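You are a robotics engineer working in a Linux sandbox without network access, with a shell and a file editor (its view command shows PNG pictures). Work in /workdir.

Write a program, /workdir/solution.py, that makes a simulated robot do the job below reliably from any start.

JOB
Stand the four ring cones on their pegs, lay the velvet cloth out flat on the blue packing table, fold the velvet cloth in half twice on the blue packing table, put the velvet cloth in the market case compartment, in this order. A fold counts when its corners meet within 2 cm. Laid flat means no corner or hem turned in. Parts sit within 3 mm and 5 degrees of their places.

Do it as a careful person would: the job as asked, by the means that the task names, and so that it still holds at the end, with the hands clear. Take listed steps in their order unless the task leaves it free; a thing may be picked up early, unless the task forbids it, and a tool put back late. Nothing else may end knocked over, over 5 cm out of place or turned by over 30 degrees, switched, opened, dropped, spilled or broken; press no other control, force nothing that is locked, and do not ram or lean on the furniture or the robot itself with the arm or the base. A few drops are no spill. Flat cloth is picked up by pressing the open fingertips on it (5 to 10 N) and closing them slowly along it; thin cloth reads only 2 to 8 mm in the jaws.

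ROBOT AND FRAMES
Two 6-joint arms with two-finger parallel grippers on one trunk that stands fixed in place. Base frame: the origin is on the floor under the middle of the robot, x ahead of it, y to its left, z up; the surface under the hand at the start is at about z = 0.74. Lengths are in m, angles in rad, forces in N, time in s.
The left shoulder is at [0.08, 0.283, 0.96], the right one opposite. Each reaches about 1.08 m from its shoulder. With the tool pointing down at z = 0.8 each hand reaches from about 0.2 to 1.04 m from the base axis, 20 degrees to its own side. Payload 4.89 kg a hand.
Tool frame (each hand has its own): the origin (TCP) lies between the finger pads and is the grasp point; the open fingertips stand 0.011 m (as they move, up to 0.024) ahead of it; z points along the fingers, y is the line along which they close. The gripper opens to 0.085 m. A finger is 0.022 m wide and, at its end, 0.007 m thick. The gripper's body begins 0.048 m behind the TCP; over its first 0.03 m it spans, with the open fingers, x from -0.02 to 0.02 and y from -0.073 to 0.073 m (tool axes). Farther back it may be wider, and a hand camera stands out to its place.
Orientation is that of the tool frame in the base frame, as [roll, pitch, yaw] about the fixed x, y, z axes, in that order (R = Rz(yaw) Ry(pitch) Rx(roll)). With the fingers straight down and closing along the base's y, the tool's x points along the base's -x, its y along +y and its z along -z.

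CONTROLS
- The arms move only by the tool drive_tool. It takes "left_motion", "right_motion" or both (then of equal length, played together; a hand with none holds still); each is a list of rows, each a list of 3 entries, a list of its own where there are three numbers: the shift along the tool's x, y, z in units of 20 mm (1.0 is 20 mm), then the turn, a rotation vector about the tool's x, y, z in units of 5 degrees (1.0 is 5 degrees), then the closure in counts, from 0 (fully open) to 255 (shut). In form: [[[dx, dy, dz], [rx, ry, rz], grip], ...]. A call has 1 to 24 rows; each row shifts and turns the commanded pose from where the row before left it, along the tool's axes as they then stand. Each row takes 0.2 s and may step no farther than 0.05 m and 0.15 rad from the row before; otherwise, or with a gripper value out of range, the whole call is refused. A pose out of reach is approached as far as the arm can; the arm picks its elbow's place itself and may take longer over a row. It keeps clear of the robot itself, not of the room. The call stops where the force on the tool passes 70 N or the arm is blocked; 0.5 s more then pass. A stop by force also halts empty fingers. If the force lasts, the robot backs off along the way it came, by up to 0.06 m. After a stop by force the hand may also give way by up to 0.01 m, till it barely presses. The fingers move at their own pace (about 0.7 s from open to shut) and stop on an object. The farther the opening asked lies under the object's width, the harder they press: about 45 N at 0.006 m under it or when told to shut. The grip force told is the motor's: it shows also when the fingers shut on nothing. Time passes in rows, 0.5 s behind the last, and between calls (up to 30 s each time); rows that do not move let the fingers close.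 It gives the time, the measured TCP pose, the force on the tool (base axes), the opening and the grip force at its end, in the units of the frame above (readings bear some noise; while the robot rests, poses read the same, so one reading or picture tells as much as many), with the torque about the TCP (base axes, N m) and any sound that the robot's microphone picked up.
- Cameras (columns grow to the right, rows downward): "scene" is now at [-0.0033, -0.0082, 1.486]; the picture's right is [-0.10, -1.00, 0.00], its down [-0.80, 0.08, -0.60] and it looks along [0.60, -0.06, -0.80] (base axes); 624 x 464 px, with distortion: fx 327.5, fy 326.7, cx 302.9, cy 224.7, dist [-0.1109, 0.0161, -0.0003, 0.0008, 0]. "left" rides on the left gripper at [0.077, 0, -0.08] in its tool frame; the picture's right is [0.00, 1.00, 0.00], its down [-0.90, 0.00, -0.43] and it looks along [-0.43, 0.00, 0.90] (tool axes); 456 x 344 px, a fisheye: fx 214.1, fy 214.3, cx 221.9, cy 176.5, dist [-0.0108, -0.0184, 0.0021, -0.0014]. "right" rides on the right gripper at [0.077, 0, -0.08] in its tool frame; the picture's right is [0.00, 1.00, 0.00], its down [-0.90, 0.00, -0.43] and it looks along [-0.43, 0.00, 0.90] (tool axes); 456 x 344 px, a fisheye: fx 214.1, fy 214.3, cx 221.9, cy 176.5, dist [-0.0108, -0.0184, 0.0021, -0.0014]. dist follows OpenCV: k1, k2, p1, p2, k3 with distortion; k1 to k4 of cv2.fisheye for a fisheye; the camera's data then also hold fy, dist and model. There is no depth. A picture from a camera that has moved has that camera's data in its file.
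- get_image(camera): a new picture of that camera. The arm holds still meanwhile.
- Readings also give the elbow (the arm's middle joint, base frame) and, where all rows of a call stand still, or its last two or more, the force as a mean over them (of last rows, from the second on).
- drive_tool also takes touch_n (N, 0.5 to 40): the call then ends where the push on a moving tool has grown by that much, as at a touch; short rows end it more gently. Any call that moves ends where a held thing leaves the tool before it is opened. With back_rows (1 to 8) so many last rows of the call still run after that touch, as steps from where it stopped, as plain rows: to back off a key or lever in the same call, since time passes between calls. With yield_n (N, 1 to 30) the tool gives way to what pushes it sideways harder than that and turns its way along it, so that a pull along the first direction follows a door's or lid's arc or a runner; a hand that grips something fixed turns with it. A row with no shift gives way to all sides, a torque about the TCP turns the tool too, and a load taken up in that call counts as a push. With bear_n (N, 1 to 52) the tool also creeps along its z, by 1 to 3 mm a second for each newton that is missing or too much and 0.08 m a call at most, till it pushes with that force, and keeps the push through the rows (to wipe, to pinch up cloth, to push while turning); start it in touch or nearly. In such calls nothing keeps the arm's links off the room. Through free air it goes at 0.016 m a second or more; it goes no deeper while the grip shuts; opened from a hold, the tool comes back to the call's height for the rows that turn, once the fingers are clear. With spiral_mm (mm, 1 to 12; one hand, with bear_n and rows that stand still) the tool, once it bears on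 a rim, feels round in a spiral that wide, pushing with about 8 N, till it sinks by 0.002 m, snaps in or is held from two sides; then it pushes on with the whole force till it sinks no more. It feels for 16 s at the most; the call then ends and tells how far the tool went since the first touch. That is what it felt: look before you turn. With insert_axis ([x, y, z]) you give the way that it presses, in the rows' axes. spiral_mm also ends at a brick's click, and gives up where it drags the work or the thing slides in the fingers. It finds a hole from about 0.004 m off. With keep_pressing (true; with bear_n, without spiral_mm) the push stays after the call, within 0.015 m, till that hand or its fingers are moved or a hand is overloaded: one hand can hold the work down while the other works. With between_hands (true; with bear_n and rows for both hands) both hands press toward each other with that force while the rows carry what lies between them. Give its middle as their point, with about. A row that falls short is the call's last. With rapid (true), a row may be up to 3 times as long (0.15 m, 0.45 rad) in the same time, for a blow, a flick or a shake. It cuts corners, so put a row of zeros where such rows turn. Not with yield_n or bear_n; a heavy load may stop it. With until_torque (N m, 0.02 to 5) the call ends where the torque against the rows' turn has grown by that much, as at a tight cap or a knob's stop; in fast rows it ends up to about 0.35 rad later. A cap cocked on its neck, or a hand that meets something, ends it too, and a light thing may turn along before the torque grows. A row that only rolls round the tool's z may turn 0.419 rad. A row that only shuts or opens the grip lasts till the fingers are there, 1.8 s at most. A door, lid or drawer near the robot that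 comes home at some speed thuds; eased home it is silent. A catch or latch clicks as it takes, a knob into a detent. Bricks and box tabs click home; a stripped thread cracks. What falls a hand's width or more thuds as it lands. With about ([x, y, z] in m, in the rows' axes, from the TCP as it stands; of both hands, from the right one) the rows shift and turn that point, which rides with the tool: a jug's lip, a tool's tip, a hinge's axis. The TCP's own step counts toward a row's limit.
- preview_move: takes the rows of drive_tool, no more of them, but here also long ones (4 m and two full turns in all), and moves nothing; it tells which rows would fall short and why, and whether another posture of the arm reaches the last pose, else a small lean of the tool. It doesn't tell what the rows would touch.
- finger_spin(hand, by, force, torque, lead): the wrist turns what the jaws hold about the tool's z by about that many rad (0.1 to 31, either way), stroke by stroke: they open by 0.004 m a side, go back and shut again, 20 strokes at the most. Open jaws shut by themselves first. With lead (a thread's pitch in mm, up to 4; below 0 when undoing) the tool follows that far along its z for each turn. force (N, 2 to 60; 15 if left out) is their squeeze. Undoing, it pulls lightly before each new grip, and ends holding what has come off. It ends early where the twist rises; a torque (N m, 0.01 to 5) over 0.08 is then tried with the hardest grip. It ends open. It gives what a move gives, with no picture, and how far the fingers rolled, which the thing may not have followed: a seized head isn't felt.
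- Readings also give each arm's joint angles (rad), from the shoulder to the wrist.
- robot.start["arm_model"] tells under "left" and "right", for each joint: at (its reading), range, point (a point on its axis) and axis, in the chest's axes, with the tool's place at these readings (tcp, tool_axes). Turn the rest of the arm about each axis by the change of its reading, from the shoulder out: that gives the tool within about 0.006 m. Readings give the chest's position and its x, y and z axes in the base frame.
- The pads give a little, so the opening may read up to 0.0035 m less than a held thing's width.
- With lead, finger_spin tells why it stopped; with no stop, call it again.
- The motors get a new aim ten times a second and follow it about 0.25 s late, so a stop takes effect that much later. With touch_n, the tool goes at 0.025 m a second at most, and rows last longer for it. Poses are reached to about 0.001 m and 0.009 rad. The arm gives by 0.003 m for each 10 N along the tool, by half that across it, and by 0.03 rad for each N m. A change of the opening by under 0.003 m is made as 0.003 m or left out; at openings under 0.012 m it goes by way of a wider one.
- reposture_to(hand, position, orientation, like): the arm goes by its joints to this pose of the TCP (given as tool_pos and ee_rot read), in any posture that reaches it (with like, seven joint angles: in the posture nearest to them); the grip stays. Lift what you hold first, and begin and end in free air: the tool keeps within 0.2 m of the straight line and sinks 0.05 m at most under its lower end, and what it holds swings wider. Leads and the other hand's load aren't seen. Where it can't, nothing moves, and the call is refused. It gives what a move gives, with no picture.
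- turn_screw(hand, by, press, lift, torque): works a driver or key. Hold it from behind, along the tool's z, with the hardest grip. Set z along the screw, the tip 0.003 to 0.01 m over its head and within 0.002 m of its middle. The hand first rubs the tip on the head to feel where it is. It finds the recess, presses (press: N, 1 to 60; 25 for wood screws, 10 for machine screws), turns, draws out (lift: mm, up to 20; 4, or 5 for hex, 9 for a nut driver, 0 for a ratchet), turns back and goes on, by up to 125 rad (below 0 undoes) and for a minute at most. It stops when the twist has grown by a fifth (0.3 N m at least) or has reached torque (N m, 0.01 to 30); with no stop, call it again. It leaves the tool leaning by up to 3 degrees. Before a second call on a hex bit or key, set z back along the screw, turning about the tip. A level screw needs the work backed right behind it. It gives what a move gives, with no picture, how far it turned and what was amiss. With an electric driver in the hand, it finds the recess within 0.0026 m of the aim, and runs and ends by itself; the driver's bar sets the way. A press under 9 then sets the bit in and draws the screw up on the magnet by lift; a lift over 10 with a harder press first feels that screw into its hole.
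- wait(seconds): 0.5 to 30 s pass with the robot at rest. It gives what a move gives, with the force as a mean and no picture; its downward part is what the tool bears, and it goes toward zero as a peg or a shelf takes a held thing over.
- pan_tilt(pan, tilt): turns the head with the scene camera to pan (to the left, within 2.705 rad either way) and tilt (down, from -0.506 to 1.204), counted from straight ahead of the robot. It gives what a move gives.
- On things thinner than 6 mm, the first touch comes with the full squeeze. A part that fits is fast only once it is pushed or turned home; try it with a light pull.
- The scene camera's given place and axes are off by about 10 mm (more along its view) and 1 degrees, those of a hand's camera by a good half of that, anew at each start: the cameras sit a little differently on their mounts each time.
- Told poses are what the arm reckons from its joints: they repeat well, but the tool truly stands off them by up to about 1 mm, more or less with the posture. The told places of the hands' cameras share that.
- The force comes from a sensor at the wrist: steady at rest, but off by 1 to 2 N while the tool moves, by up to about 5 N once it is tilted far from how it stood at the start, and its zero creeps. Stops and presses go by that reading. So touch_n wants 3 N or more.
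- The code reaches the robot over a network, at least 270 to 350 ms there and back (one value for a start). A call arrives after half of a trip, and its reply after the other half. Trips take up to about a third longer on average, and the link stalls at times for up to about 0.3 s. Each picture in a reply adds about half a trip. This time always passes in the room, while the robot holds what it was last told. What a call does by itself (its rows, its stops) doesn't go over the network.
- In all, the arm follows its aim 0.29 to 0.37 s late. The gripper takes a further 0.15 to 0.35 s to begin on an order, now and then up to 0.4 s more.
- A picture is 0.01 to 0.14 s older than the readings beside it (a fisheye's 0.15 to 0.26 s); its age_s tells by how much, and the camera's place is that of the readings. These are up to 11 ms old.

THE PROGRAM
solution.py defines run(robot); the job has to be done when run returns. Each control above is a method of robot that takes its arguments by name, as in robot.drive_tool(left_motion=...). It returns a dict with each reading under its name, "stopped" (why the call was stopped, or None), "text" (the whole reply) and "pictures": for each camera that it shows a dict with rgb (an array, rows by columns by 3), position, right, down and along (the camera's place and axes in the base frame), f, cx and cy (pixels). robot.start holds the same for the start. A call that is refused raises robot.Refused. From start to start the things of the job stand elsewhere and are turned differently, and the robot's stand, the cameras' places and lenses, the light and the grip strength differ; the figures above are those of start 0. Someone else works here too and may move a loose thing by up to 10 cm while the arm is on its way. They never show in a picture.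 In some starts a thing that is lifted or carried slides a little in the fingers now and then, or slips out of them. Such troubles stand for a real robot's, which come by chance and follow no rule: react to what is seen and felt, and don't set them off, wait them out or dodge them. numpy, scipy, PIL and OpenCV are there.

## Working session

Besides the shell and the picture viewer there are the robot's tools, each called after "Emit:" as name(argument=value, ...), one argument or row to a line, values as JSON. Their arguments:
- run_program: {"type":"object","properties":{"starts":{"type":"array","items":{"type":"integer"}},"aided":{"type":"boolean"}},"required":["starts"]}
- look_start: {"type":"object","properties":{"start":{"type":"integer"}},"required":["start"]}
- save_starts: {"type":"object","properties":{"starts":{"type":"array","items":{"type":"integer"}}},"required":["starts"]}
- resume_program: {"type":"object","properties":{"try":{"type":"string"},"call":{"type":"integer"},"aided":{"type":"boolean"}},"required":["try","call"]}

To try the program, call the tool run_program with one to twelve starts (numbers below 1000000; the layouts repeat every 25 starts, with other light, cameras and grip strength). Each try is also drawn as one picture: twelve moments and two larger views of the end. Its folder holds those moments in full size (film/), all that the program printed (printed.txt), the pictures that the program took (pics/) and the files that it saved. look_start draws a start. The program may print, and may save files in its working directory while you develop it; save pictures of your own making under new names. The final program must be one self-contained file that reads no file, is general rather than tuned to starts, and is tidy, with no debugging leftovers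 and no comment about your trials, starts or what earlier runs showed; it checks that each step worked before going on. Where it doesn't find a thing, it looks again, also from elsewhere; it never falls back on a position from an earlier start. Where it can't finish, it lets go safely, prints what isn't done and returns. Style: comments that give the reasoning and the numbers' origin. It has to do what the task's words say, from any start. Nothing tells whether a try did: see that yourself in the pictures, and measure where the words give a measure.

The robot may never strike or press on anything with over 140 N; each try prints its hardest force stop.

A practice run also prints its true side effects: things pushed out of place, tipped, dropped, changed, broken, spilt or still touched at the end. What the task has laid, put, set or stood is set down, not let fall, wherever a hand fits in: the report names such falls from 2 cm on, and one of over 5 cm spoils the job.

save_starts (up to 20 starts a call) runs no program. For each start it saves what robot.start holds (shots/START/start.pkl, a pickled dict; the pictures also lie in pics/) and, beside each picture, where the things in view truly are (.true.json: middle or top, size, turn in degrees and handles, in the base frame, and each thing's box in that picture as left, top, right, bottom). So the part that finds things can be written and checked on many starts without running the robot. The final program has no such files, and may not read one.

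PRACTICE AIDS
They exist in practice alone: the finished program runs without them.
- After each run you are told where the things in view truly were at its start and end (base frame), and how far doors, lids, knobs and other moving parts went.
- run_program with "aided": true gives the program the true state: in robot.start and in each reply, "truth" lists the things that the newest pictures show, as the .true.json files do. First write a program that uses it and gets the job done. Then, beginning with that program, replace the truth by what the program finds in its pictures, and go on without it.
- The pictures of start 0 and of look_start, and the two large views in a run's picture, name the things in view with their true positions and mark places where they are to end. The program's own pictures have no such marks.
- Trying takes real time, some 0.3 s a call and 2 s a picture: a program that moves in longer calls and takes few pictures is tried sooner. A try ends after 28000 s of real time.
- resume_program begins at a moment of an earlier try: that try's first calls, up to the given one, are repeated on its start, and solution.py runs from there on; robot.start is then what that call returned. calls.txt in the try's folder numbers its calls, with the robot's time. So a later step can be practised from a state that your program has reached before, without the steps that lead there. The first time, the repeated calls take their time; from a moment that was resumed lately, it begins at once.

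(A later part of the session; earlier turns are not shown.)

View /workdir/view/c.png

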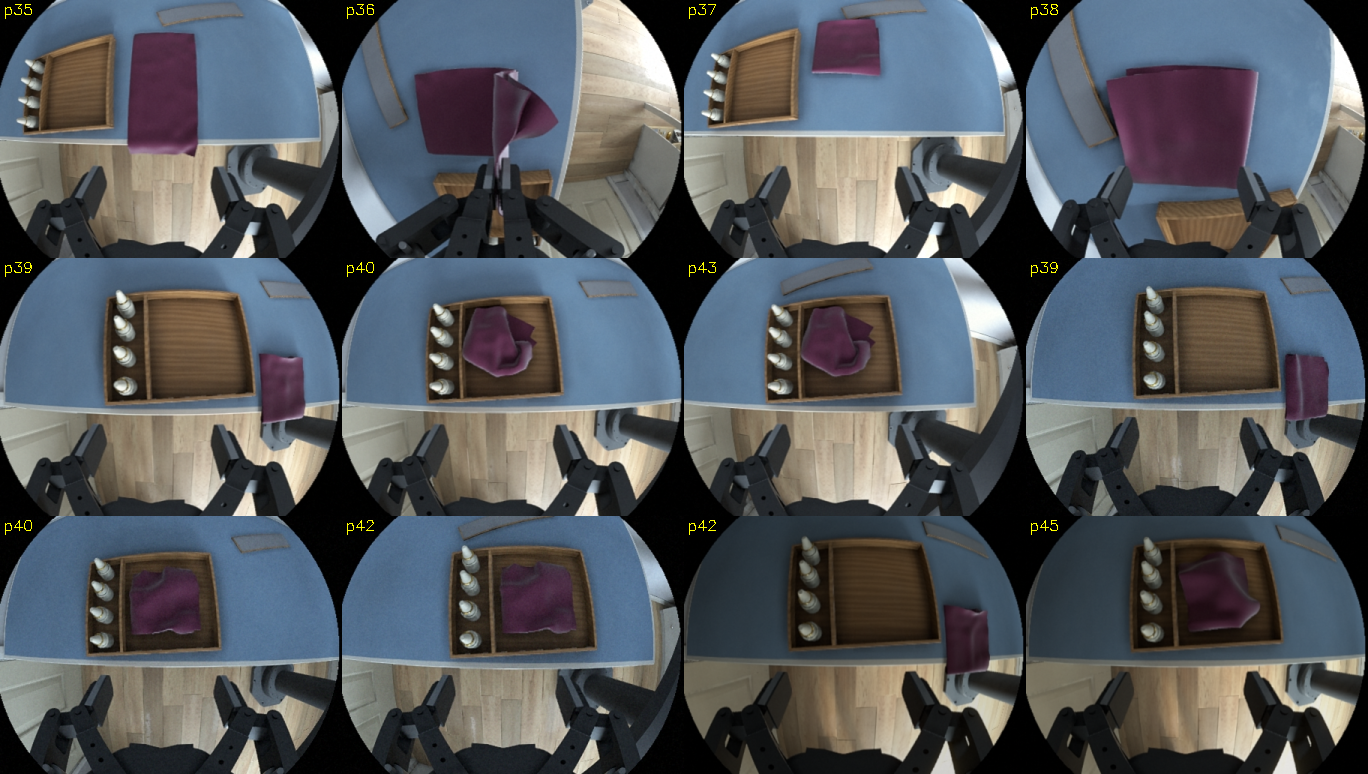

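```bash
cd /workdir && wc -l src/*.py dev/*.py
```

```text
   242 src/a_core.py
   487 src/b_see.py
   396 src/c_job.py
   398 src/d_cloth.py
     7 src/z_run.py
   277 dev/base.py
    24 dev/col.py
    22 dev/e1.py
    22 dev/e10.py
    21 dev/e11.py
    12 dev/e12.py
    11 dev/e13.py
    15 dev/e2.py
    16 dev/e3.py
    23 dev/e4.py
    20 dev/e5.py
    16 dev/e6.py
    14 dev/e7.py
    31 dev/e8.py
    35 dev/e9.py
    88 dev/harness.py
    18 dev/lay.py
    12 dev/m1.py
    21 dev/mock.py
    10 dev/mont.py
    19 dev/o.py
   305 dev/old_d_cloth.py
    15 dev/oshow.py
    21 dev/plan.py
     9 dev/seg.py
    14 dev/show.py
    19 dev/t1.py
     6 dev/t2.py
     9 dev/truthlog.py
     2 dev/vs.py
    23 dev/x1.py
     4 dev/x2.py
    13 dev/x3.py
     7 dev/x4.py
    20 dev/x5.py
    36 dev/xlib.py
  2760 total
```

```bash
cd /workdir && cat src/a_core.py
```

```text
"""Ring cones onto their pegs; velvet cloth laid flat, folded twice and put into the case.

The left hand's camera does all the looking. It is first calibrated on the case, whose size is
known, and every place used afterwards is measured in its pictures. Lengths are in m, angles in
rad, forces in N.
"""
import itertools
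from collections import namedtuple

import cv2
import numpy as np
from scipy.ndimage import gaussian_filter1d, map_coordinates
from scipy.optimize import least_squares, minimize
from scipy.spatial.transform import Rotation

# ---------------------------------------------------------------- the robot (from its data sheet)
HANDS = ("left", "right")
ARM_BASE = {"left": np.array([0.06, 0.42, 0.96]), "right": np.array([0.06, -0.42, 0.96])}
SIDE_OFFSET, WRIST_OFFSET, TOOL_LENGTH = 0.134, 0.100, 0.242   # link lengths in arm_model
MAX_STRETCH = 0.806          # upper arm and forearm are 0.817 long; the elbow may not straighten
MAX_ROLL = np.radians(165)   # the last joint ends at 175 degrees
OPEN, SHUT = 0.085, 0.0
TIP_OPEN, TIP_SHUT = 0.011, 0.024      # fingertips ahead of the TCP
FINGER_HALF_WIDTH = 0.011
CAMERA_AT = np.array([0.077, 0.0, -0.08])
CAMERA_PITCH = 0.445         # the hand camera looks this far off the fingers' direction

# ---------------------------------------------------------------- the things (measured sizes)
TOP = 0.74                   # table top
RIM = 0.010                  # white edging round its blue field
CASE_LENGTH, CASE_WIDTH, CASE_HEIGHT, WALL = 0.28, 0.22, 0.032, 0.006
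DIVIDER_X, COMPARTMENT_X = 0.059, -0.039     # from the case's middle, toward the pegs
PEG_X, PEG_PITCH, PEG_HEIGHT = 0.098, 0.052, 0.016
BOARD_LENGTH, BOARD_WIDTH, BOARD_HEIGHT = 0.25, 0.056, 0.006
CONE_RADIUS, CONE_HEIGHT = 0.015, 0.080
CONE_PROFILE = np.array([[0.000, 0.0145], [0.032, 0.0150], [0.034, 0.0120], [0.046, 0.0110],
                         [0.048, 0.0085], [0.080, 0.0045]])   # height, radius
CLOTH_SIDE = 0.295

UP = np.array([0.0, 0.0, 1.0])
Pose = namedtuple("Pose", "p R width", defaults=[None])   # width None: the jaws stay as they are


class Mishap(Exception):
    """A move went wrong in a way that a new look and a new attempt can mend."""


class Unfinished(Exception):
    """The job can't be carried further."""


def unit(v):
    return np.asarray(v, float) / np.linalg.norm(v)


def level(heading):
    return np.array([np.cos(heading), np.sin(heading), 0.0])


def heading_of(v):
    return np.arctan2(v[1], v[0])


def wrap(angle):
    return (angle + np.pi) % (2 * np.pi) - np.pi


def at_height(p, z):
    return np.array([p[0], p[1], z])


def turn(rotation_vector):
    return Rotation.from_rotvec(rotation_vector).as_matrix()


def down(yaw, lean=0.0, toward=None):
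    """Fingers down, closing across the heading `yaw`, with the camera behind them on that heading.
    The fingertips swing out by `lean` toward the heading `toward` (left out: toward `yaw`)."""
    swing = np.cross(level(yaw if toward is None else toward), UP) * lean
    return turn(swing) @ turn(UP * yaw) @ np.diag([-1.0, 1.0, -1.0])


def azimuth(hand, pose):
    """Heading of the arm's plane, which passes beside the wrist by the side offset."""
    wrist = pose.p - TOOL_LENGTH * pose.R[:, 2] - ARM_BASE[hand]
    skew = np.arcsin(min(1.0, SIDE_OFFSET / np.hypot(wrist[0], wrist[1])))
    return heading_of(wrist) + (skew if hand == "left" else -skew)


def reaches(hand, pose):
    """Whether the elbow and the last joint allow this pose."""
    z = pose.R[:, 2]
    normal = np.cross(UP, level(azimuth(hand, pose)))
    link = unit(np.cross(z, normal))
    inward = -normal if hand == "left" else normal
    span = pose.p - TOOL_LENGTH * z - WRIST_OFFSET * link - SIDE_OFFSET * inward - ARM_BASE[hand]
    return np.linalg.norm(span) < MAX_STRETCH and -link @ pose.R[:, 0] > np.cos(MAX_ROLL)


def leaning(hand, p, yaw, width=None):
    """The pose at p that is as upright as the arm's reach allows."""
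    outward = heading_of(p - ARM_BASE[hand])
    for lean in np.arange(0.0, 1.0, 0.02):
        pose = Pose(p, down(yaw, lean, outward), width)
        if reaches(hand, pose):
            return pose
    raise Mishap("a place is out of reach")


def attitude(hand, pose):
    """Tilt (a level rotation vector) and yaw of a pose. The yaw is counted round the arm's own
    plane, so that blending two attitudes never turns the wrist through its end stop."""
    z = pose.R[:, 2]
    axis = np.cross(-UP, z)
    tilt = axis / max(np.linalg.norm(axis), 1e-9) * np.arctan2(np.linalg.norm(axis), -z[2])
    yaw = heading_of(-(turn(-tilt) @ pose.R)[:, 0])
    plane = azimuth(hand, pose)
    return np.array([tilt[0], tilt[1], plane + wrap(yaw - plane)])


def raised(pose, by):
    return pose._replace(p=pose.p + UP * by)


def fingertips_at(spot, R, width):
    """The pose that brings the lowest edge of the shut fingertips to `spot`."""
    edge = -np.clip(5 * R[2, 0], -1, 1) * FINGER_HALF_WIDTH * R[:, 0]
    return Pose(spot - TIP_SHUT * R[:, 2] - edge, R, width)


def tip_length(width):
    """The fingertips swing on an arc: most of their advance comes early in the closing."""
    return TIP_SHUT - (TIP_SHUT - TIP_OPEN) * (width / OPEN) ** 3


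def hand_boxes(width):
    """The hand as boxes (middle, half sizes) in the tool frame, fingers first."""
    tip, boxes = tip_length(width), []
    for side in (1, -1):
        boxes.append(([0, side * (width / 2 + 0.005), tip - 0.02], [FINGER_HALF_WIDTH, 0.005, 0.02]))
    for side in (1, -1):
        boxes.append(([0, side * (width / 2 + 0.014), tip - 0.05], [0.017, 0.014, 0.014]))
    boxes += [([0, 0, -0.075], [0.02, 0.052 + width / 4, 0.027]),      # knuckles
              ([-0.012, 0, -0.15], [0.052, 0.04, 0.06]),               # body with its plug
              ([0, 0, -0.25], [0.055, 0.055, 0.06]),                   # wrist
              (CAMERA_AT + [0.007, 0, -0.014], [0.021, 0.021, 0.021])]
    return np.array(boxes)


BOX_CORNERS = np.array([[x, y, z] for x in (-1, 1) for y in (-1, 1) for z in (-1, 1)])


def clearance(pose, obstacles):
    """Least gap between the hand and balls (x, y, z, radius), or, fingers apart, the table."""
    boxes = hand_boxes(pose.width)
    local = (obstacles[:, :3] - pose.p) @ pose.R
    outside = np.maximum(np.abs(local[None] - boxes[:, None, 0]) - boxes[:, None, 1], 0.0)
    corners = boxes[2:, None, 0] + boxes[2:, None, 1] * BOX_CORNERS
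    lowest = pose.p[2] + (corners @ pose.R[2]).min()
    return min((np.linalg.norm(outside, axis=2) - obstacles[:, 3]).min(), lowest - TOP)


def hand_balls(pose):
    """A hand as an obstacle to the other one."""
    boxes = hand_boxes(pose.width)
    return np.c_[pose.p + boxes[:, 0] @ pose.R.T, boxes[:, 1].max(1)]


class Arms:
    """Turns poses in the base frame into the rows of drive_tool and keeps the last readings."""
    MAX_ROWS, MAX_TURN = 24, 0.14

    def __init__(self, robot):
        self.robot, self.now = robot, robot.start
        self.width = {hand: min(OPEN, self.opening(hand)) for hand in HANDS}

    def pose(self, hand):
        R = Rotation.from_euler("xyz", self.now[hand + "_ee_rot"]).as_matrix()
        return Pose(np.array(self.now[hand + "_tool_pos"]), R)

    def opening(self, hand):
        return self.now[hand + "_opening"]

    def force(self, hand):
        return np.array(self.now[hand + "_ft_force"])

    def move(self, ways, step=0.045, rows=1, **options):
        """Lead each hand through its list of poses; two hands pass theirs at the same time.
        Each leg takes at least `rows` rows. Returns why a call stopped, if it ended by feel."""
        state = {hand: self.pose(hand)._replace(width=self.width[hand]) for hand in ways}
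        plan = {hand: [] for hand in ways}
        for goals in zip(*ways.values()):
            legs = {}
            for hand, goal in zip(ways, goals):
                if goal.width is None:
                    goal = goal._replace(width=state[hand].width)
                legs[hand] = (state[hand], goal, attitude(hand, state[hand]), attitude(hand, goal))
                state[hand] = goal
            count = max(max(np.linalg.norm(b.p - a.p) / step, np.linalg.norm(tb - ta) / self.MAX_TURN)
                        for a, b, ta, tb in legs.values())
            count = max(rows, int(np.ceil(count)))
            for hand, (a, b, ta, tb) in legs.items():
                R = a.R
                for share in np.arange(1, count + 1) / count:
                    t = ta + (tb - ta) * share
                    after = turn([t[0], t[1], 0.0]) @ down(t[2])
                    plan[hand].append((R.T @ (b.p - a.p) / count, Rotation.from_matrix(R.T @ after).as_rotvec(),
                                       a.width + (b.width - a.width) * share))
                    R = after
        return self.play(plan, **options)

    def hold(self, hands, width=None, rows=1, **options):
        """Rows that stand still while the jaws go to `width` at an even pace."""
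        plan = {}
        for hand in hands:
            start = self.width[hand]
            widths = np.linspace(start, start if width is None else width, rows + 1)[1:]
            plan[hand] = [(np.zeros(3), np.zeros(3), w) for w in widths]
        return self.play(plan, **options)

    def play(self, plan, **options):
        by_feel = "touch_n" in options or "spiral_mm" in options
        for first in range(0, len(next(iter(plan.values()))), self.MAX_ROWS):
            motions = {}
            for hand, rows in plan.items():
                rows = rows[first:first + self.MAX_ROWS]
                motions[hand + "_motion"] = [[(shift / 0.02).tolist(), (np.degrees(spin) / 5).tolist(),
                                              float(np.clip(255 * (1 - width / OPEN), 0, 255))]
                                             for shift, spin, width in rows]
                self.width[hand] = rows[-1][2]
            self.now = self.robot.drive_tool(**motions, **options)
            stopped = self.now["stopped"]
            if stopped and by_feel and "left the tool" not in stopped and "its limit" not in stopped:
                return stopped
            if stopped:
                raise Mishap(stopped)
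            if "out of reach" in self.now["text"]:      # a row that falls short ends its call
                raise Mishap("a pose was out of reach")
        return None

    def lift(self, hands, by, **options):
        return self.move({hand: [raised(self.pose(hand), by)] for hand in hands}, **options)
```

```bash
cd /workdir && cat src/d_cloth.py
```

```text
class ClothMoves:
    """The ways of handling the cloth that the steps below are made of."""
    PRESS, STEADY = 7, 4           # within the 5 to 10 N that pick up cloth; enough to drag it
    LAYER = 0.003                  # height that each layer adds
    EMPTY = 0.0012                 # jaws that read less hold nothing; two layers read 0.0024

    def __init__(self, bench):
        self.bench, self.arms, self.table = bench, bench.arms, bench.table
        self.seen = None

    def expect(self, x, y):
        """Say round which place on the table the next look should search first."""
        self.seen = Cloth(self.table.point(x + np.array([-1, 1, 1, -1, -1]) * 0.1, y + np.array([-1, -1, 1, 1, -1]) * 0.1))

    def find(self, z=TOP + LAYER, aside=0.0):
        """The cloth's whole outline: from above its last place, else from farther off."""
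        for wide in ((0.55, 0.0), (0.2, 0.0), (0.55, -0.2), (0.75, 0.0), (0.2, -0.2)):
            for near in (True, False):
                if near and self.seen is None:
                    continue
                place = (*wide, 0.42)
                if near:
                    x, y = self.table.local(self.seen.points).T
                    place = ((x.min() + x.max()) / 2 + aside, y.max(), 0.33)
                view = self.bench.look_from_front(*place)
                self.seen, whole = find_cloth(view, self.table, z)
                if whole and (near or wide[0] == 0.2):
                    return self.seen
        raise Unfinished("the cloth wasn't found")

    def make_sure(self, cloth, near):
        if not cloth.agrees_with(self.bench.picture(), near):
            raise Mishap("the cloth is no longer where it was")

    def handy(self, p, yaw):
        """Of the two upright attitudes that close across `yaw`, the one easier on the left wrist."""
        plane = azimuth("left", Pose(p, down(yaw)))
        return yaw if abs(wrap(yaw - plane)) < np.pi / 2 else yaw + np.pi

    def pinch(self, cloth, poses, rows):
        """Press the hands on the cloth and close them. Quick fingers would pull it askew."""
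        arms, hands = self.arms, list(poses)
        self.bench.travel(**{hand: raised(pose, 0.06) for hand, pose in poses.items()})
        self.make_sure(cloth, poses["left"].p)
        arms.move({hand: [raised(pose, 0.004)] for hand, pose in poses.items()}, step=0.02)
        arms.hold(hands, rows=8, bear_n=self.PRESS)
        arms.hold(hands, 0.011, rows=rows, bear_n=self.PRESS)
        arms.hold(hands, SHUT, rows=2)       # shutting under the press would give a weak grip
        if min(arms.opening(hand) for hand in hands) < self.EMPTY:
            raise Mishap("a hand has no cloth")

    def pair(self):
        """The middle between the hands, and the way from the right hand to the left."""
        left, right = (self.arms.pose(hand).p for hand in HANDS)
        return (left + right) / 2, at_height(left - right, 0)

    def carry(self, across, way, **options):
        """Lead the hands' middle through the points of `way`, as one body whose line from the right
        hand to the left lies along `across`."""
        middle, span = self.pair()
        Q = turn(UP * wrap(heading_of(across) - heading_of(span)))
        poses = {hand: self.arms.pose(hand) for hand in HANDS}
        self.arms.move({hand: [Pose(p + Q @ (pose.p - middle), Q @ pose.R) for p in way]
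                        for hand, pose in poses.items()}, **options)

    def drag(self, cloth, grip, axis, layers, way):
        """Press the open left hand on the cloth at `grip`, with its fingertips in line with `axis`.
        Slide the cloth through the points of `way`; on the first leg that axis comes to point to
        the table's front. Velvet slides more easily on the table than on itself, so folds stay."""
        arms = self.arms
        yaw = heading_of(axis) - np.pi / 2
        start = Pose(at_height(grip, TOP + TIP_OPEN + layers * self.LAYER), down(yaw), OPEN)
        self.bench.travel(left=raised(start, 0.06))
        self.make_sure(cloth, grip + 0.07 * np.cross(UP, axis))
        arms.move({"left": [start]}, step=0.015)
        arms.hold(["left"], rows=5, bear_n=self.STEADY)
        z = arms.pose("left").p[2]
        arms.move({"left": [Pose(at_height(p, z), down(self.table.heading)) for p in way]},
                  step=0.012, bear_n=self.STEADY)
        arms.lift(["left"], 0.05, step=0.02)

    def edgewise(self, frame, x, y, z, pitch, width=None):
        """The hand with its fingertips at a place in `frame`, pointing to the rear and `pitch`
        degrees down, and its jaws one above the other."""
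        rear = frame.heading - np.pi / 2
        R = down(frame.heading, np.radians(90 - pitch), rear)
        return Pose(frame.point(x, y, TOP + z) - TIP_SHUT * R[:, 2], R, width)

    def set_down(self):
        """After a mishap, lay down what a hand still holds instead of letting it fall."""
        arms, table = self.arms, self.table
        for _ in range(3):
            try:
                holding = [hand for hand in HANDS if arms.width[hand] < 0.002 and arms.opening(hand) > self.EMPTY]
                if holding:
                    middle = np.mean([arms.pose(hand).p for hand in HANDS], axis=0)
                    over = table.point(*self.FLAT_AT, middle[2])
                    way = [over, at_height(over + 0.3 * (middle[2] - TOP) * table.y, TOP + 0.04)]
                    if len(holding) == 2:
                        self.carry(self.pair()[1], way, step=0.03)
                break
            except Mishap:
                continue
        self.bench.free_hands()


class ClothWork(ClothMoves):
    """Steps two to four: lay the cloth out, fold it twice, put it into the compartment.

    The cloth is laid out in the table's near corner, the only part that both hands reach well. The
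    case and the cones' board are slid aside for that, and back at the end. The table's front edge
    serves twice: cloth that is drawn on over it comes to lie straight, and cloth that juts out over
    it can be taken by its faces, with all its layers and without a crease."""
    FLAT_AT = (0.162, -0.168)      # middle of the laid-out cloth, 15 and 20 mm inside the edges
    # Nearer than this along the front edge, a level left hand would bring its wrist into the trunk.
    EDGE_X = 0.5
    JUT, BITE = 0.03, 0.026        # one juts out with 12 mm of droop; the other leaves 4 mm to the edge
    # The case begins this far along the table while the heap, just beyond it, is picked up; and
    # this far, clear of the folded cloth at the edge, from then on.
    CASE_FIRST, CASE_LATER = 0.29, 0.605
    # At a corner both fingertips just land on the cloth, so that they take no other layer with it.
    CORNER_INSIDE, CORNER_WIDTH = 0.022, 0.046
    RIDGE = (0.03, 0.05, 6)

    def __init__(self, bench):
        super().__init__(bench)
        self.case_home = self.board_home = None

    def run(self):
        self.case_home = self.bench.near_wall()
        self.lay_flat()
        self.first_fold(self.find())
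        self.second_fold(self.find(TOP + 2 * self.LAYER))
        self.stow(self.find(TOP + 3 * self.LAYER))
        self.tidy()
        self.find()

    def lay_flat(self):
        strokes = 0
        for _ in range(24):
            try:
                cloth = self.find()
                points, outward, short = cloth.shortfalls(CLOTH_SIDE, CLOTH_SIDE)
                if self.table.local(cloth.points)[:, 1].max() > RIM / 2:
                    self.draw_on()
                    strokes = 0
                elif cloth.area < 0.85 * CLOTH_SIDE ** 2 or (strokes >= 4 and short.max() > 0.014):
                    self.drape(cloth)
                elif strokes == 0:
                    # Pinching creases a corner, and a curl of 45 degrees hardly shows from above.
                    for side in (1, -1):
                        front = np.argmax(points @ (side * self.table.x + self.table.y))
                        self.smooth(points[front], outward[front], short[front])
                    strokes = 1
                elif short.max() > 0.014:
                    worst = np.argmax(short)
                    self.smooth(points[worst], outward[worst], short[worst])
                    strokes += 1
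                else:
                    return
            except Mishap as mishap:
                print("laying out, trying again:", mishap)
                self.set_down()
        raise Unfinished("the cloth isn't laid flat")

    def smooth(self, point, outward, short):
        """Stroke outward, just clear of the cloth, so as to turn back what is turned over; a flap
        reaches twice as far in as the outline stays behind. Pressing alone leaves the crease in the
        velvet, so the fingers then raise a low ridge, which bends it the other way, and undo it."""
        width = 0.044
        R = down(self.handy(point, heading_of(outward) + np.pi / 2))
        start, end = (fingertips_at(point - (inside + width / 2) * outward + self.LAYER * UP, R, width)
                      for inside in (2 * max(short, 0.007) + 0.03, 0.0105))
        self.bench.travel(left=raised(start, 0.03))
        self.arms.move({"left": [start, end]}, step=0.008)
        self.arms.hold(["left"], rows=6, bear_n=5)
        for opening in (0.026, width):
            self.arms.hold(["left"], opening, rows=4, bear_n=5)
        self.arms.lift(["left"], 0.04, step=0.02)

    def free_corners(self, cloth):
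        """Two corners that may share a hem, the one for the left hand first. A bump of the heap
        looks like a corner too, but moves against the table when seen from elsewhere."""
        other = self.find(aside=0.2 if self.table.local(cloth.middle)[0] < 0.45 else -0.2).corners()
        scored = []
        for corner in cloth.corners():
            moved = min((np.linalg.norm(corner.point - twin.point) for twin in other), default=1.0)
            scored.append((abs(corner.angle - np.pi / 2) + min(1.0, moved / 0.012) ** 2, corner))
        pairs = []
        for (doubt, left), (other_doubt, right) in itertools.permutations(scored, 2):
            span = np.linalg.norm(left.point - right.point)
            if 0.15 < span < CLOTH_SIDE + 0.01 and (left.point - right.point) @ level(1.2) > 0:
                pairs.append((doubt + other_doubt - 2 * span, left, right))
        return [pair[1:] for pair in sorted(pairs, key=lambda pair: pair[0])]

    def corner_pinch(self, hand, corner, obstacles):
        """The best pose for pinching a corner, or None. The hand leans only about the line of its
        jaws, so that both fingertips press; closing along the corner's diagonal is the cleanest."""
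        spot = at_height(corner.point + self.CORNER_INSIDE * corner.inward, TOP)
        options = []
        for yaw in np.radians(np.arange(0, 360, 6)):
            for lean in np.arange(0, 0.7, 0.02):
                pose = fingertips_at(spot, down(yaw, lean), self.CORNER_WIDTH)
                if reaches(hand, pose) and reaches(hand, raised(pose, 0.06)):
                    room = min(clearance(raised(pose, up), obstacles) for up in (0.002, 0.05))
                    if room > -0.003 and self.bench.off_the_wall(hand, pose):
                        turned = abs(wrap(yaw - azimuth(hand, pose)))
                        options.append((40 * min(room, 0.015) + 0.3 * abs(pose.R[:, 1] @ corner.inward)
                                        - lean - 0.1 * turned, pose))
                    break
        return max(options, key=lambda option: option[0])[1] if options else None

    def drape(self, cloth):
        """Lift the cloth by two corners so that it hangs open, and lay it over the front edge. The
        pinched corners are let go beyond the edge, where they fall open by themselves."""
        bench, arms, table = self.bench, self.arms, self.table
        if table.local(cloth.middle)[0] > bench.near_wall():
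            bench.slide_case(self.CASE_FIRST)
            cloth = self.find()
        else:
            self.make_room()
        obstacles = bench.obstacles(bench.seated_cones())
        for corners in self.free_corners(cloth):
            left = self.corner_pinch("left", corners[0], obstacles)
            right = left and self.corner_pinch("right", corners[1], np.vstack([obstacles, hand_balls(left)]))
            if right:
                break
        else:
            raise Mishap("no two corners are within reach")
        self.pinch(cloth, {"left": left, "right": right}, 4)

        middle, span = self.pair()
        yaws = {hand: attitude(hand, arms.pose(hand))[2] for hand in HANDS}
        # Once the cloth hangs, each corner is turned as it would lie in the flat cloth: with its
        # diagonal 45 degrees off the hem, to the side where the rest of the cloth lay.
        body = np.sign(np.cross(span, cloth.middle - middle)[2]) * np.pi / 4
        twists = {"left": wrap(heading_of(-span) - body - heading_of(corners[0].inward)),
                  "right": wrap(heading_of(span) + body - heading_of(corners[1].inward))}

        def held(p, across, spread, twisted=True):
            swing = wrap(heading_of(across) - heading_of(span))
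            return [leaning(hand, p + side * spread / 2 * unit(across), yaws[hand] + swing + twisted * twists[hand])
                    for hand, side in zip(HANDS, (1, -1))]

        def lead(pairs, **options):
            return arms.move(dict(zip(HANDS, zip(*pairs))), **options)

        start = min(np.linalg.norm(span), 0.2)       # each pinch takes up to 40 mm of the hem
        x = min(self.FLAT_AT[0], bench.near_wall() - 0.165)
        over = table.point(x, -0.28, 1.13)           # the hanging cloth clears the cones
        toward = at_height(over - middle, 0)
        rise = [at_height(middle + min(1.0, drawn / np.linalg.norm(toward)) * toward, z)
                for drawn, z in ((0.012, 0.83), (0.07, 0.98), (0.17, 1.12))]
        lead([held(p, span, start, p is rise[-1]) for p in rise], step=0.03)
        lead([held(over, table.x, start)], step=0.03)
        lead([held(over, table.x, CLOTH_SIDE - 0.04)], step=0.002, touch_n=6)
        spread = np.linalg.norm(self.pair()[1])
        self.hanging()
        way = [table.point(x, y, z) for y, z in ((-0.3, 1.03), (-0.22, 0.985), (-0.1, 0.89), (0.0, 0.8), (0.045, 0.772))]
        lead([held(p, table.x, spread) for p in way], step=0.03)
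        arms.hold(HANDS, 0.05)
        arms.lift(HANDS, 0.1, step=0.03)
        bench.park_right()
        self.expect(x, -0.1)

    def hanging(self):
        pass

    def make_room(self):
        bench = self.bench
        bench.slide_case(self.CASE_LATER)
        board = bench.find_board()
        if board is None:
            return
        ends = np.meshgrid(np.linspace(-1, 1, 26) * BOARD_LENGTH / 2, np.array([-1, 1]) * BOARD_WIDTH / 2)
        x, y = self.table.local(board.point(*ends)).reshape(-1, 2).T
        shift = self.FLAT_AT[0] + CLOTH_SIDE / 2 + 0.01 - x[y > self.FLAT_AT[1] - CLOTH_SIDE / 2 - 0.01].min(initial=1.0)
        if shift > 0:
            self.board_home = self.board_home or board
            bench.slide_board(board, (shift + 0.015) * self.table.x)

    def draw_on(self):
        """Two shut hands press on the rear corners and draw the hanging part onto the table."""
        bench, arms, table = self.bench, self.arms, self.table
        self.make_room()
        cloth = self.find()
        left, right = (cloth.points[np.argmax(cloth.points @ (side * table.x - table.y))] for side in (1, -1))
        across = unit(left - right)
        inward = 0.02 * np.cross(UP, across)
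        heading = heading_of(across)
        poses = {"left": fingertips_at(left - 0.03 * across + inward, down(heading - np.pi / 2), SHUT),
                 "right": fingertips_at(right + 0.03 * across + inward, down(heading), SHUT)}
        bench.travel(**{hand: raised(pose, 0.04) for hand, pose in poses.items()})
        arms.move({hand: [raised(pose, 0.002)] for hand, pose in poses.items()}, step=0.015)
        arms.hold(HANDS, rows=5, bear_n=self.STEADY)
        goal = table.point(self.FLAT_AT[0], self.FLAT_AT[1] - CLOTH_SIDE / 2 + 0.02, self.pair()[0][2])
        self.carry(table.x, [goal], step=0.012, bear_n=self.STEADY)
        arms.lift(HANDS, 0.05, step=0.02)
        bench.park_right()

    def first_fold(self, cloth):
        """Lift the cloth along its middle line, so that the halves hang together; then hang it
        beyond the table's front edge and draw it back on."""
        arms, table = self.arms, self.table
        inside, width, rows = self.RIDGE
        a, b, c, d = cloth.hems(table.y)
        left, right = (a + d) / 2, (b + c) / 2
        across = unit(left - right)
        self.pinch(cloth, {"left": fingertips_at(left - inside * across, down(heading_of(-across)), width),
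                           "right": fingertips_at(right + inside * across, down(heading_of(across)), width)}, rows)
        middle, span = self.pair()
        self.carry(span, [middle + 0.03 * UP, middle + 0.155 * UP], step=0.02)
        x = table.local(middle)[0]
        self.carry(table.x, [table.point(x, y, z) for y, z in ((0.04, 0.915), (0.04, 0.785), (0.0, 0.775), (-0.18, 0.772))],
                   step=0.02)
        # The finger that follows brushes the pinched ridge down.
        arms.hold(HANDS, 0.04)
        self.carry(table.x, [table.point(x, -0.21, z) for z in (0.782, 0.85)], step=0.02)
        self.bench.park_right()

    def take_at_edge(self, layers):
        """Close the level left hand on what juts out over the front edge. The jaws go round the
        drooping cloth, and come up to its own level as they close."""
        arms, table = self.arms, self.table
        y, width, top = RIM + self.JUT - self.BITE, 0.04 + 0.004 * layers, layers * self.LAYER
        self.bench.travel(left=self.edgewise(table, self.EDGE_X, y + 0.02, 0.1, 70, width))
        arms.move({"left": [self.edgewise(table, self.EDGE_X, y + 0.045, top / 2 - 0.009, 5)]}, step=0.03)
        arms.move({"left": [self.edgewise(table, self.EDGE_X, y, top / 2 - 0.009, 5)]}, step=0.01, touch_n=5)
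        arms.move({"left": [raised(arms.pose("left"), 0.008)._replace(width=0.014)]}, rows=4)
        arms.hold(["left"], SHUT)
        if arms.opening("left") < self.EMPTY:
            raise Mishap("the jaws missed the cloth at the edge")

    def second_fold(self, cloth):
        """Turn the folded cloth so that one end juts out, and carry that end over to the other."""
        arms, table = self.arms, self.table
        a, b, c, d = cloth.hems(table.x)
        middle, axis = (a + b + c + d) / 4, (a + b - c - d) / 2
        crease = RIM + self.JUT - np.linalg.norm(axis) / 2
        self.drag(cloth, middle, unit(axis), 2, [table.point(x, crease) for x in (table.local(middle)[0], self.EDGE_X)])
        self.expect(self.EDGE_X, crease)
        cloth = self.find(TOP + 2 * self.LAYER)
        self.take_at_edge(2)

        def arc(degrees):       # the hand leans back as far as it can reach, up to 45 degrees
            angle, radius = np.radians(degrees), RIM + self.JUT - self.BITE - crease
            for pitch in range(min(degrees, 135), 0, -1):
                pose = self.edgewise(table, self.EDGE_X, crease + radius * np.cos(angle),
                                     2 * self.LAYER + radius * np.sin(angle), pitch)
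                if reaches("left", pose):
                    return pose
            raise Mishap("the fold is out of reach")

        arms.move({"left": [arc(degrees) for degrees in range(5, 91, 5)]}, step=0.02)
        self.make_sure(cloth, table.point(self.EDGE_X - CLOTH_SIDE / 4, crease - CLOTH_SIDE / 2))
        arms.move({"left": [arc(degrees) for degrees in (*range(95, 180, 5), 178)]}, step=0.02)
        # The front finger strokes down the end that the jaws held up, and presses it.
        arms.hold(["left"], 0.024, rows=2)
        end = crease - CLOTH_SIDE / 2
        arms.move({"left": [self.edgewise(table, self.EDGE_X, end + 0.01, 0.017, 110),
                            self.edgewise(table, self.EDGE_X, end - 0.012, 0.013, 90)]}, step=0.008)
        arms.hold(["left"], rows=5, bear_n=self.STEADY)
        arms.lift(["left"], 0.05, step=0.02)

    def stow(self, cloth):
        """Take the folded cloth by its last fold, from which all layers hang alike, and lay it
        into the compartment the same way up."""
        bench, arms, table = self.bench, self.arms, self.table
        a, b, c, d = cloth.hems(table.y)
        axis = unit(a + b - c - d)
        back = CLOTH_SIDE / 4
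        self.drag(cloth, (a + b) / 2 - back * axis, axis, 4, [table.point(self.EDGE_X, RIM + self.JUT - back)])
        bench.find_case_again()
        self.take_at_edge(4)
        # From 0.18 m the hems hang 20 mm above the case's walls.
        way = [self.edgewise(table, self.EDGE_X, y, z, pitch)
               for y, z, pitch in ((0.012, 0.02, 10), (-0.02, 0.08, 50), (-0.06, 0.13, 70), (-0.07, 0.18, 75))]
        x = COMPARTMENT_X + 0.008       # toward the divider, to leave room for the fingers that pull the case
        arms.move({"left": way + [self.edgewise(bench.case, x, -0.055, 0.18, 75)]}, step=0.02)
        arms.move({"left": [self.edgewise(bench.case, x, y, z, pitch) for y, z, pitch in
                            ((-0.055, 0.14, 70), (-0.03, 0.11, 65), (0.012, 0.062, 55), (0.045, 0.02, 50))]}, step=0.012)
        arms.hold(["left"], 0.02, rows=2)
        here = arms.pose("left")
        arms.move({"left": [Pose(here.p - back * here.R[:, 2] + up * UP, here.R) for back, up in ((0.04, 0.0), (0.05, 0.05))]},
                  step=0.01)
        self.expect(*table.local(bench.case.point(x, 0.0)))
        self.find(TOP + WALL + 3 * self.LAYER)

    def tidy(self):
        bench = self.bench
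        board = self.board_home and bench.find_board()
        if board:
            bench.slide_board(board, self.board_home.origin - board.origin)
        bench.find_case_again()
        bench.slide_case(self.case_home)
        self.expect(*self.table.local(bench.case.point(COMPARTMENT_X, 0.0)))
```

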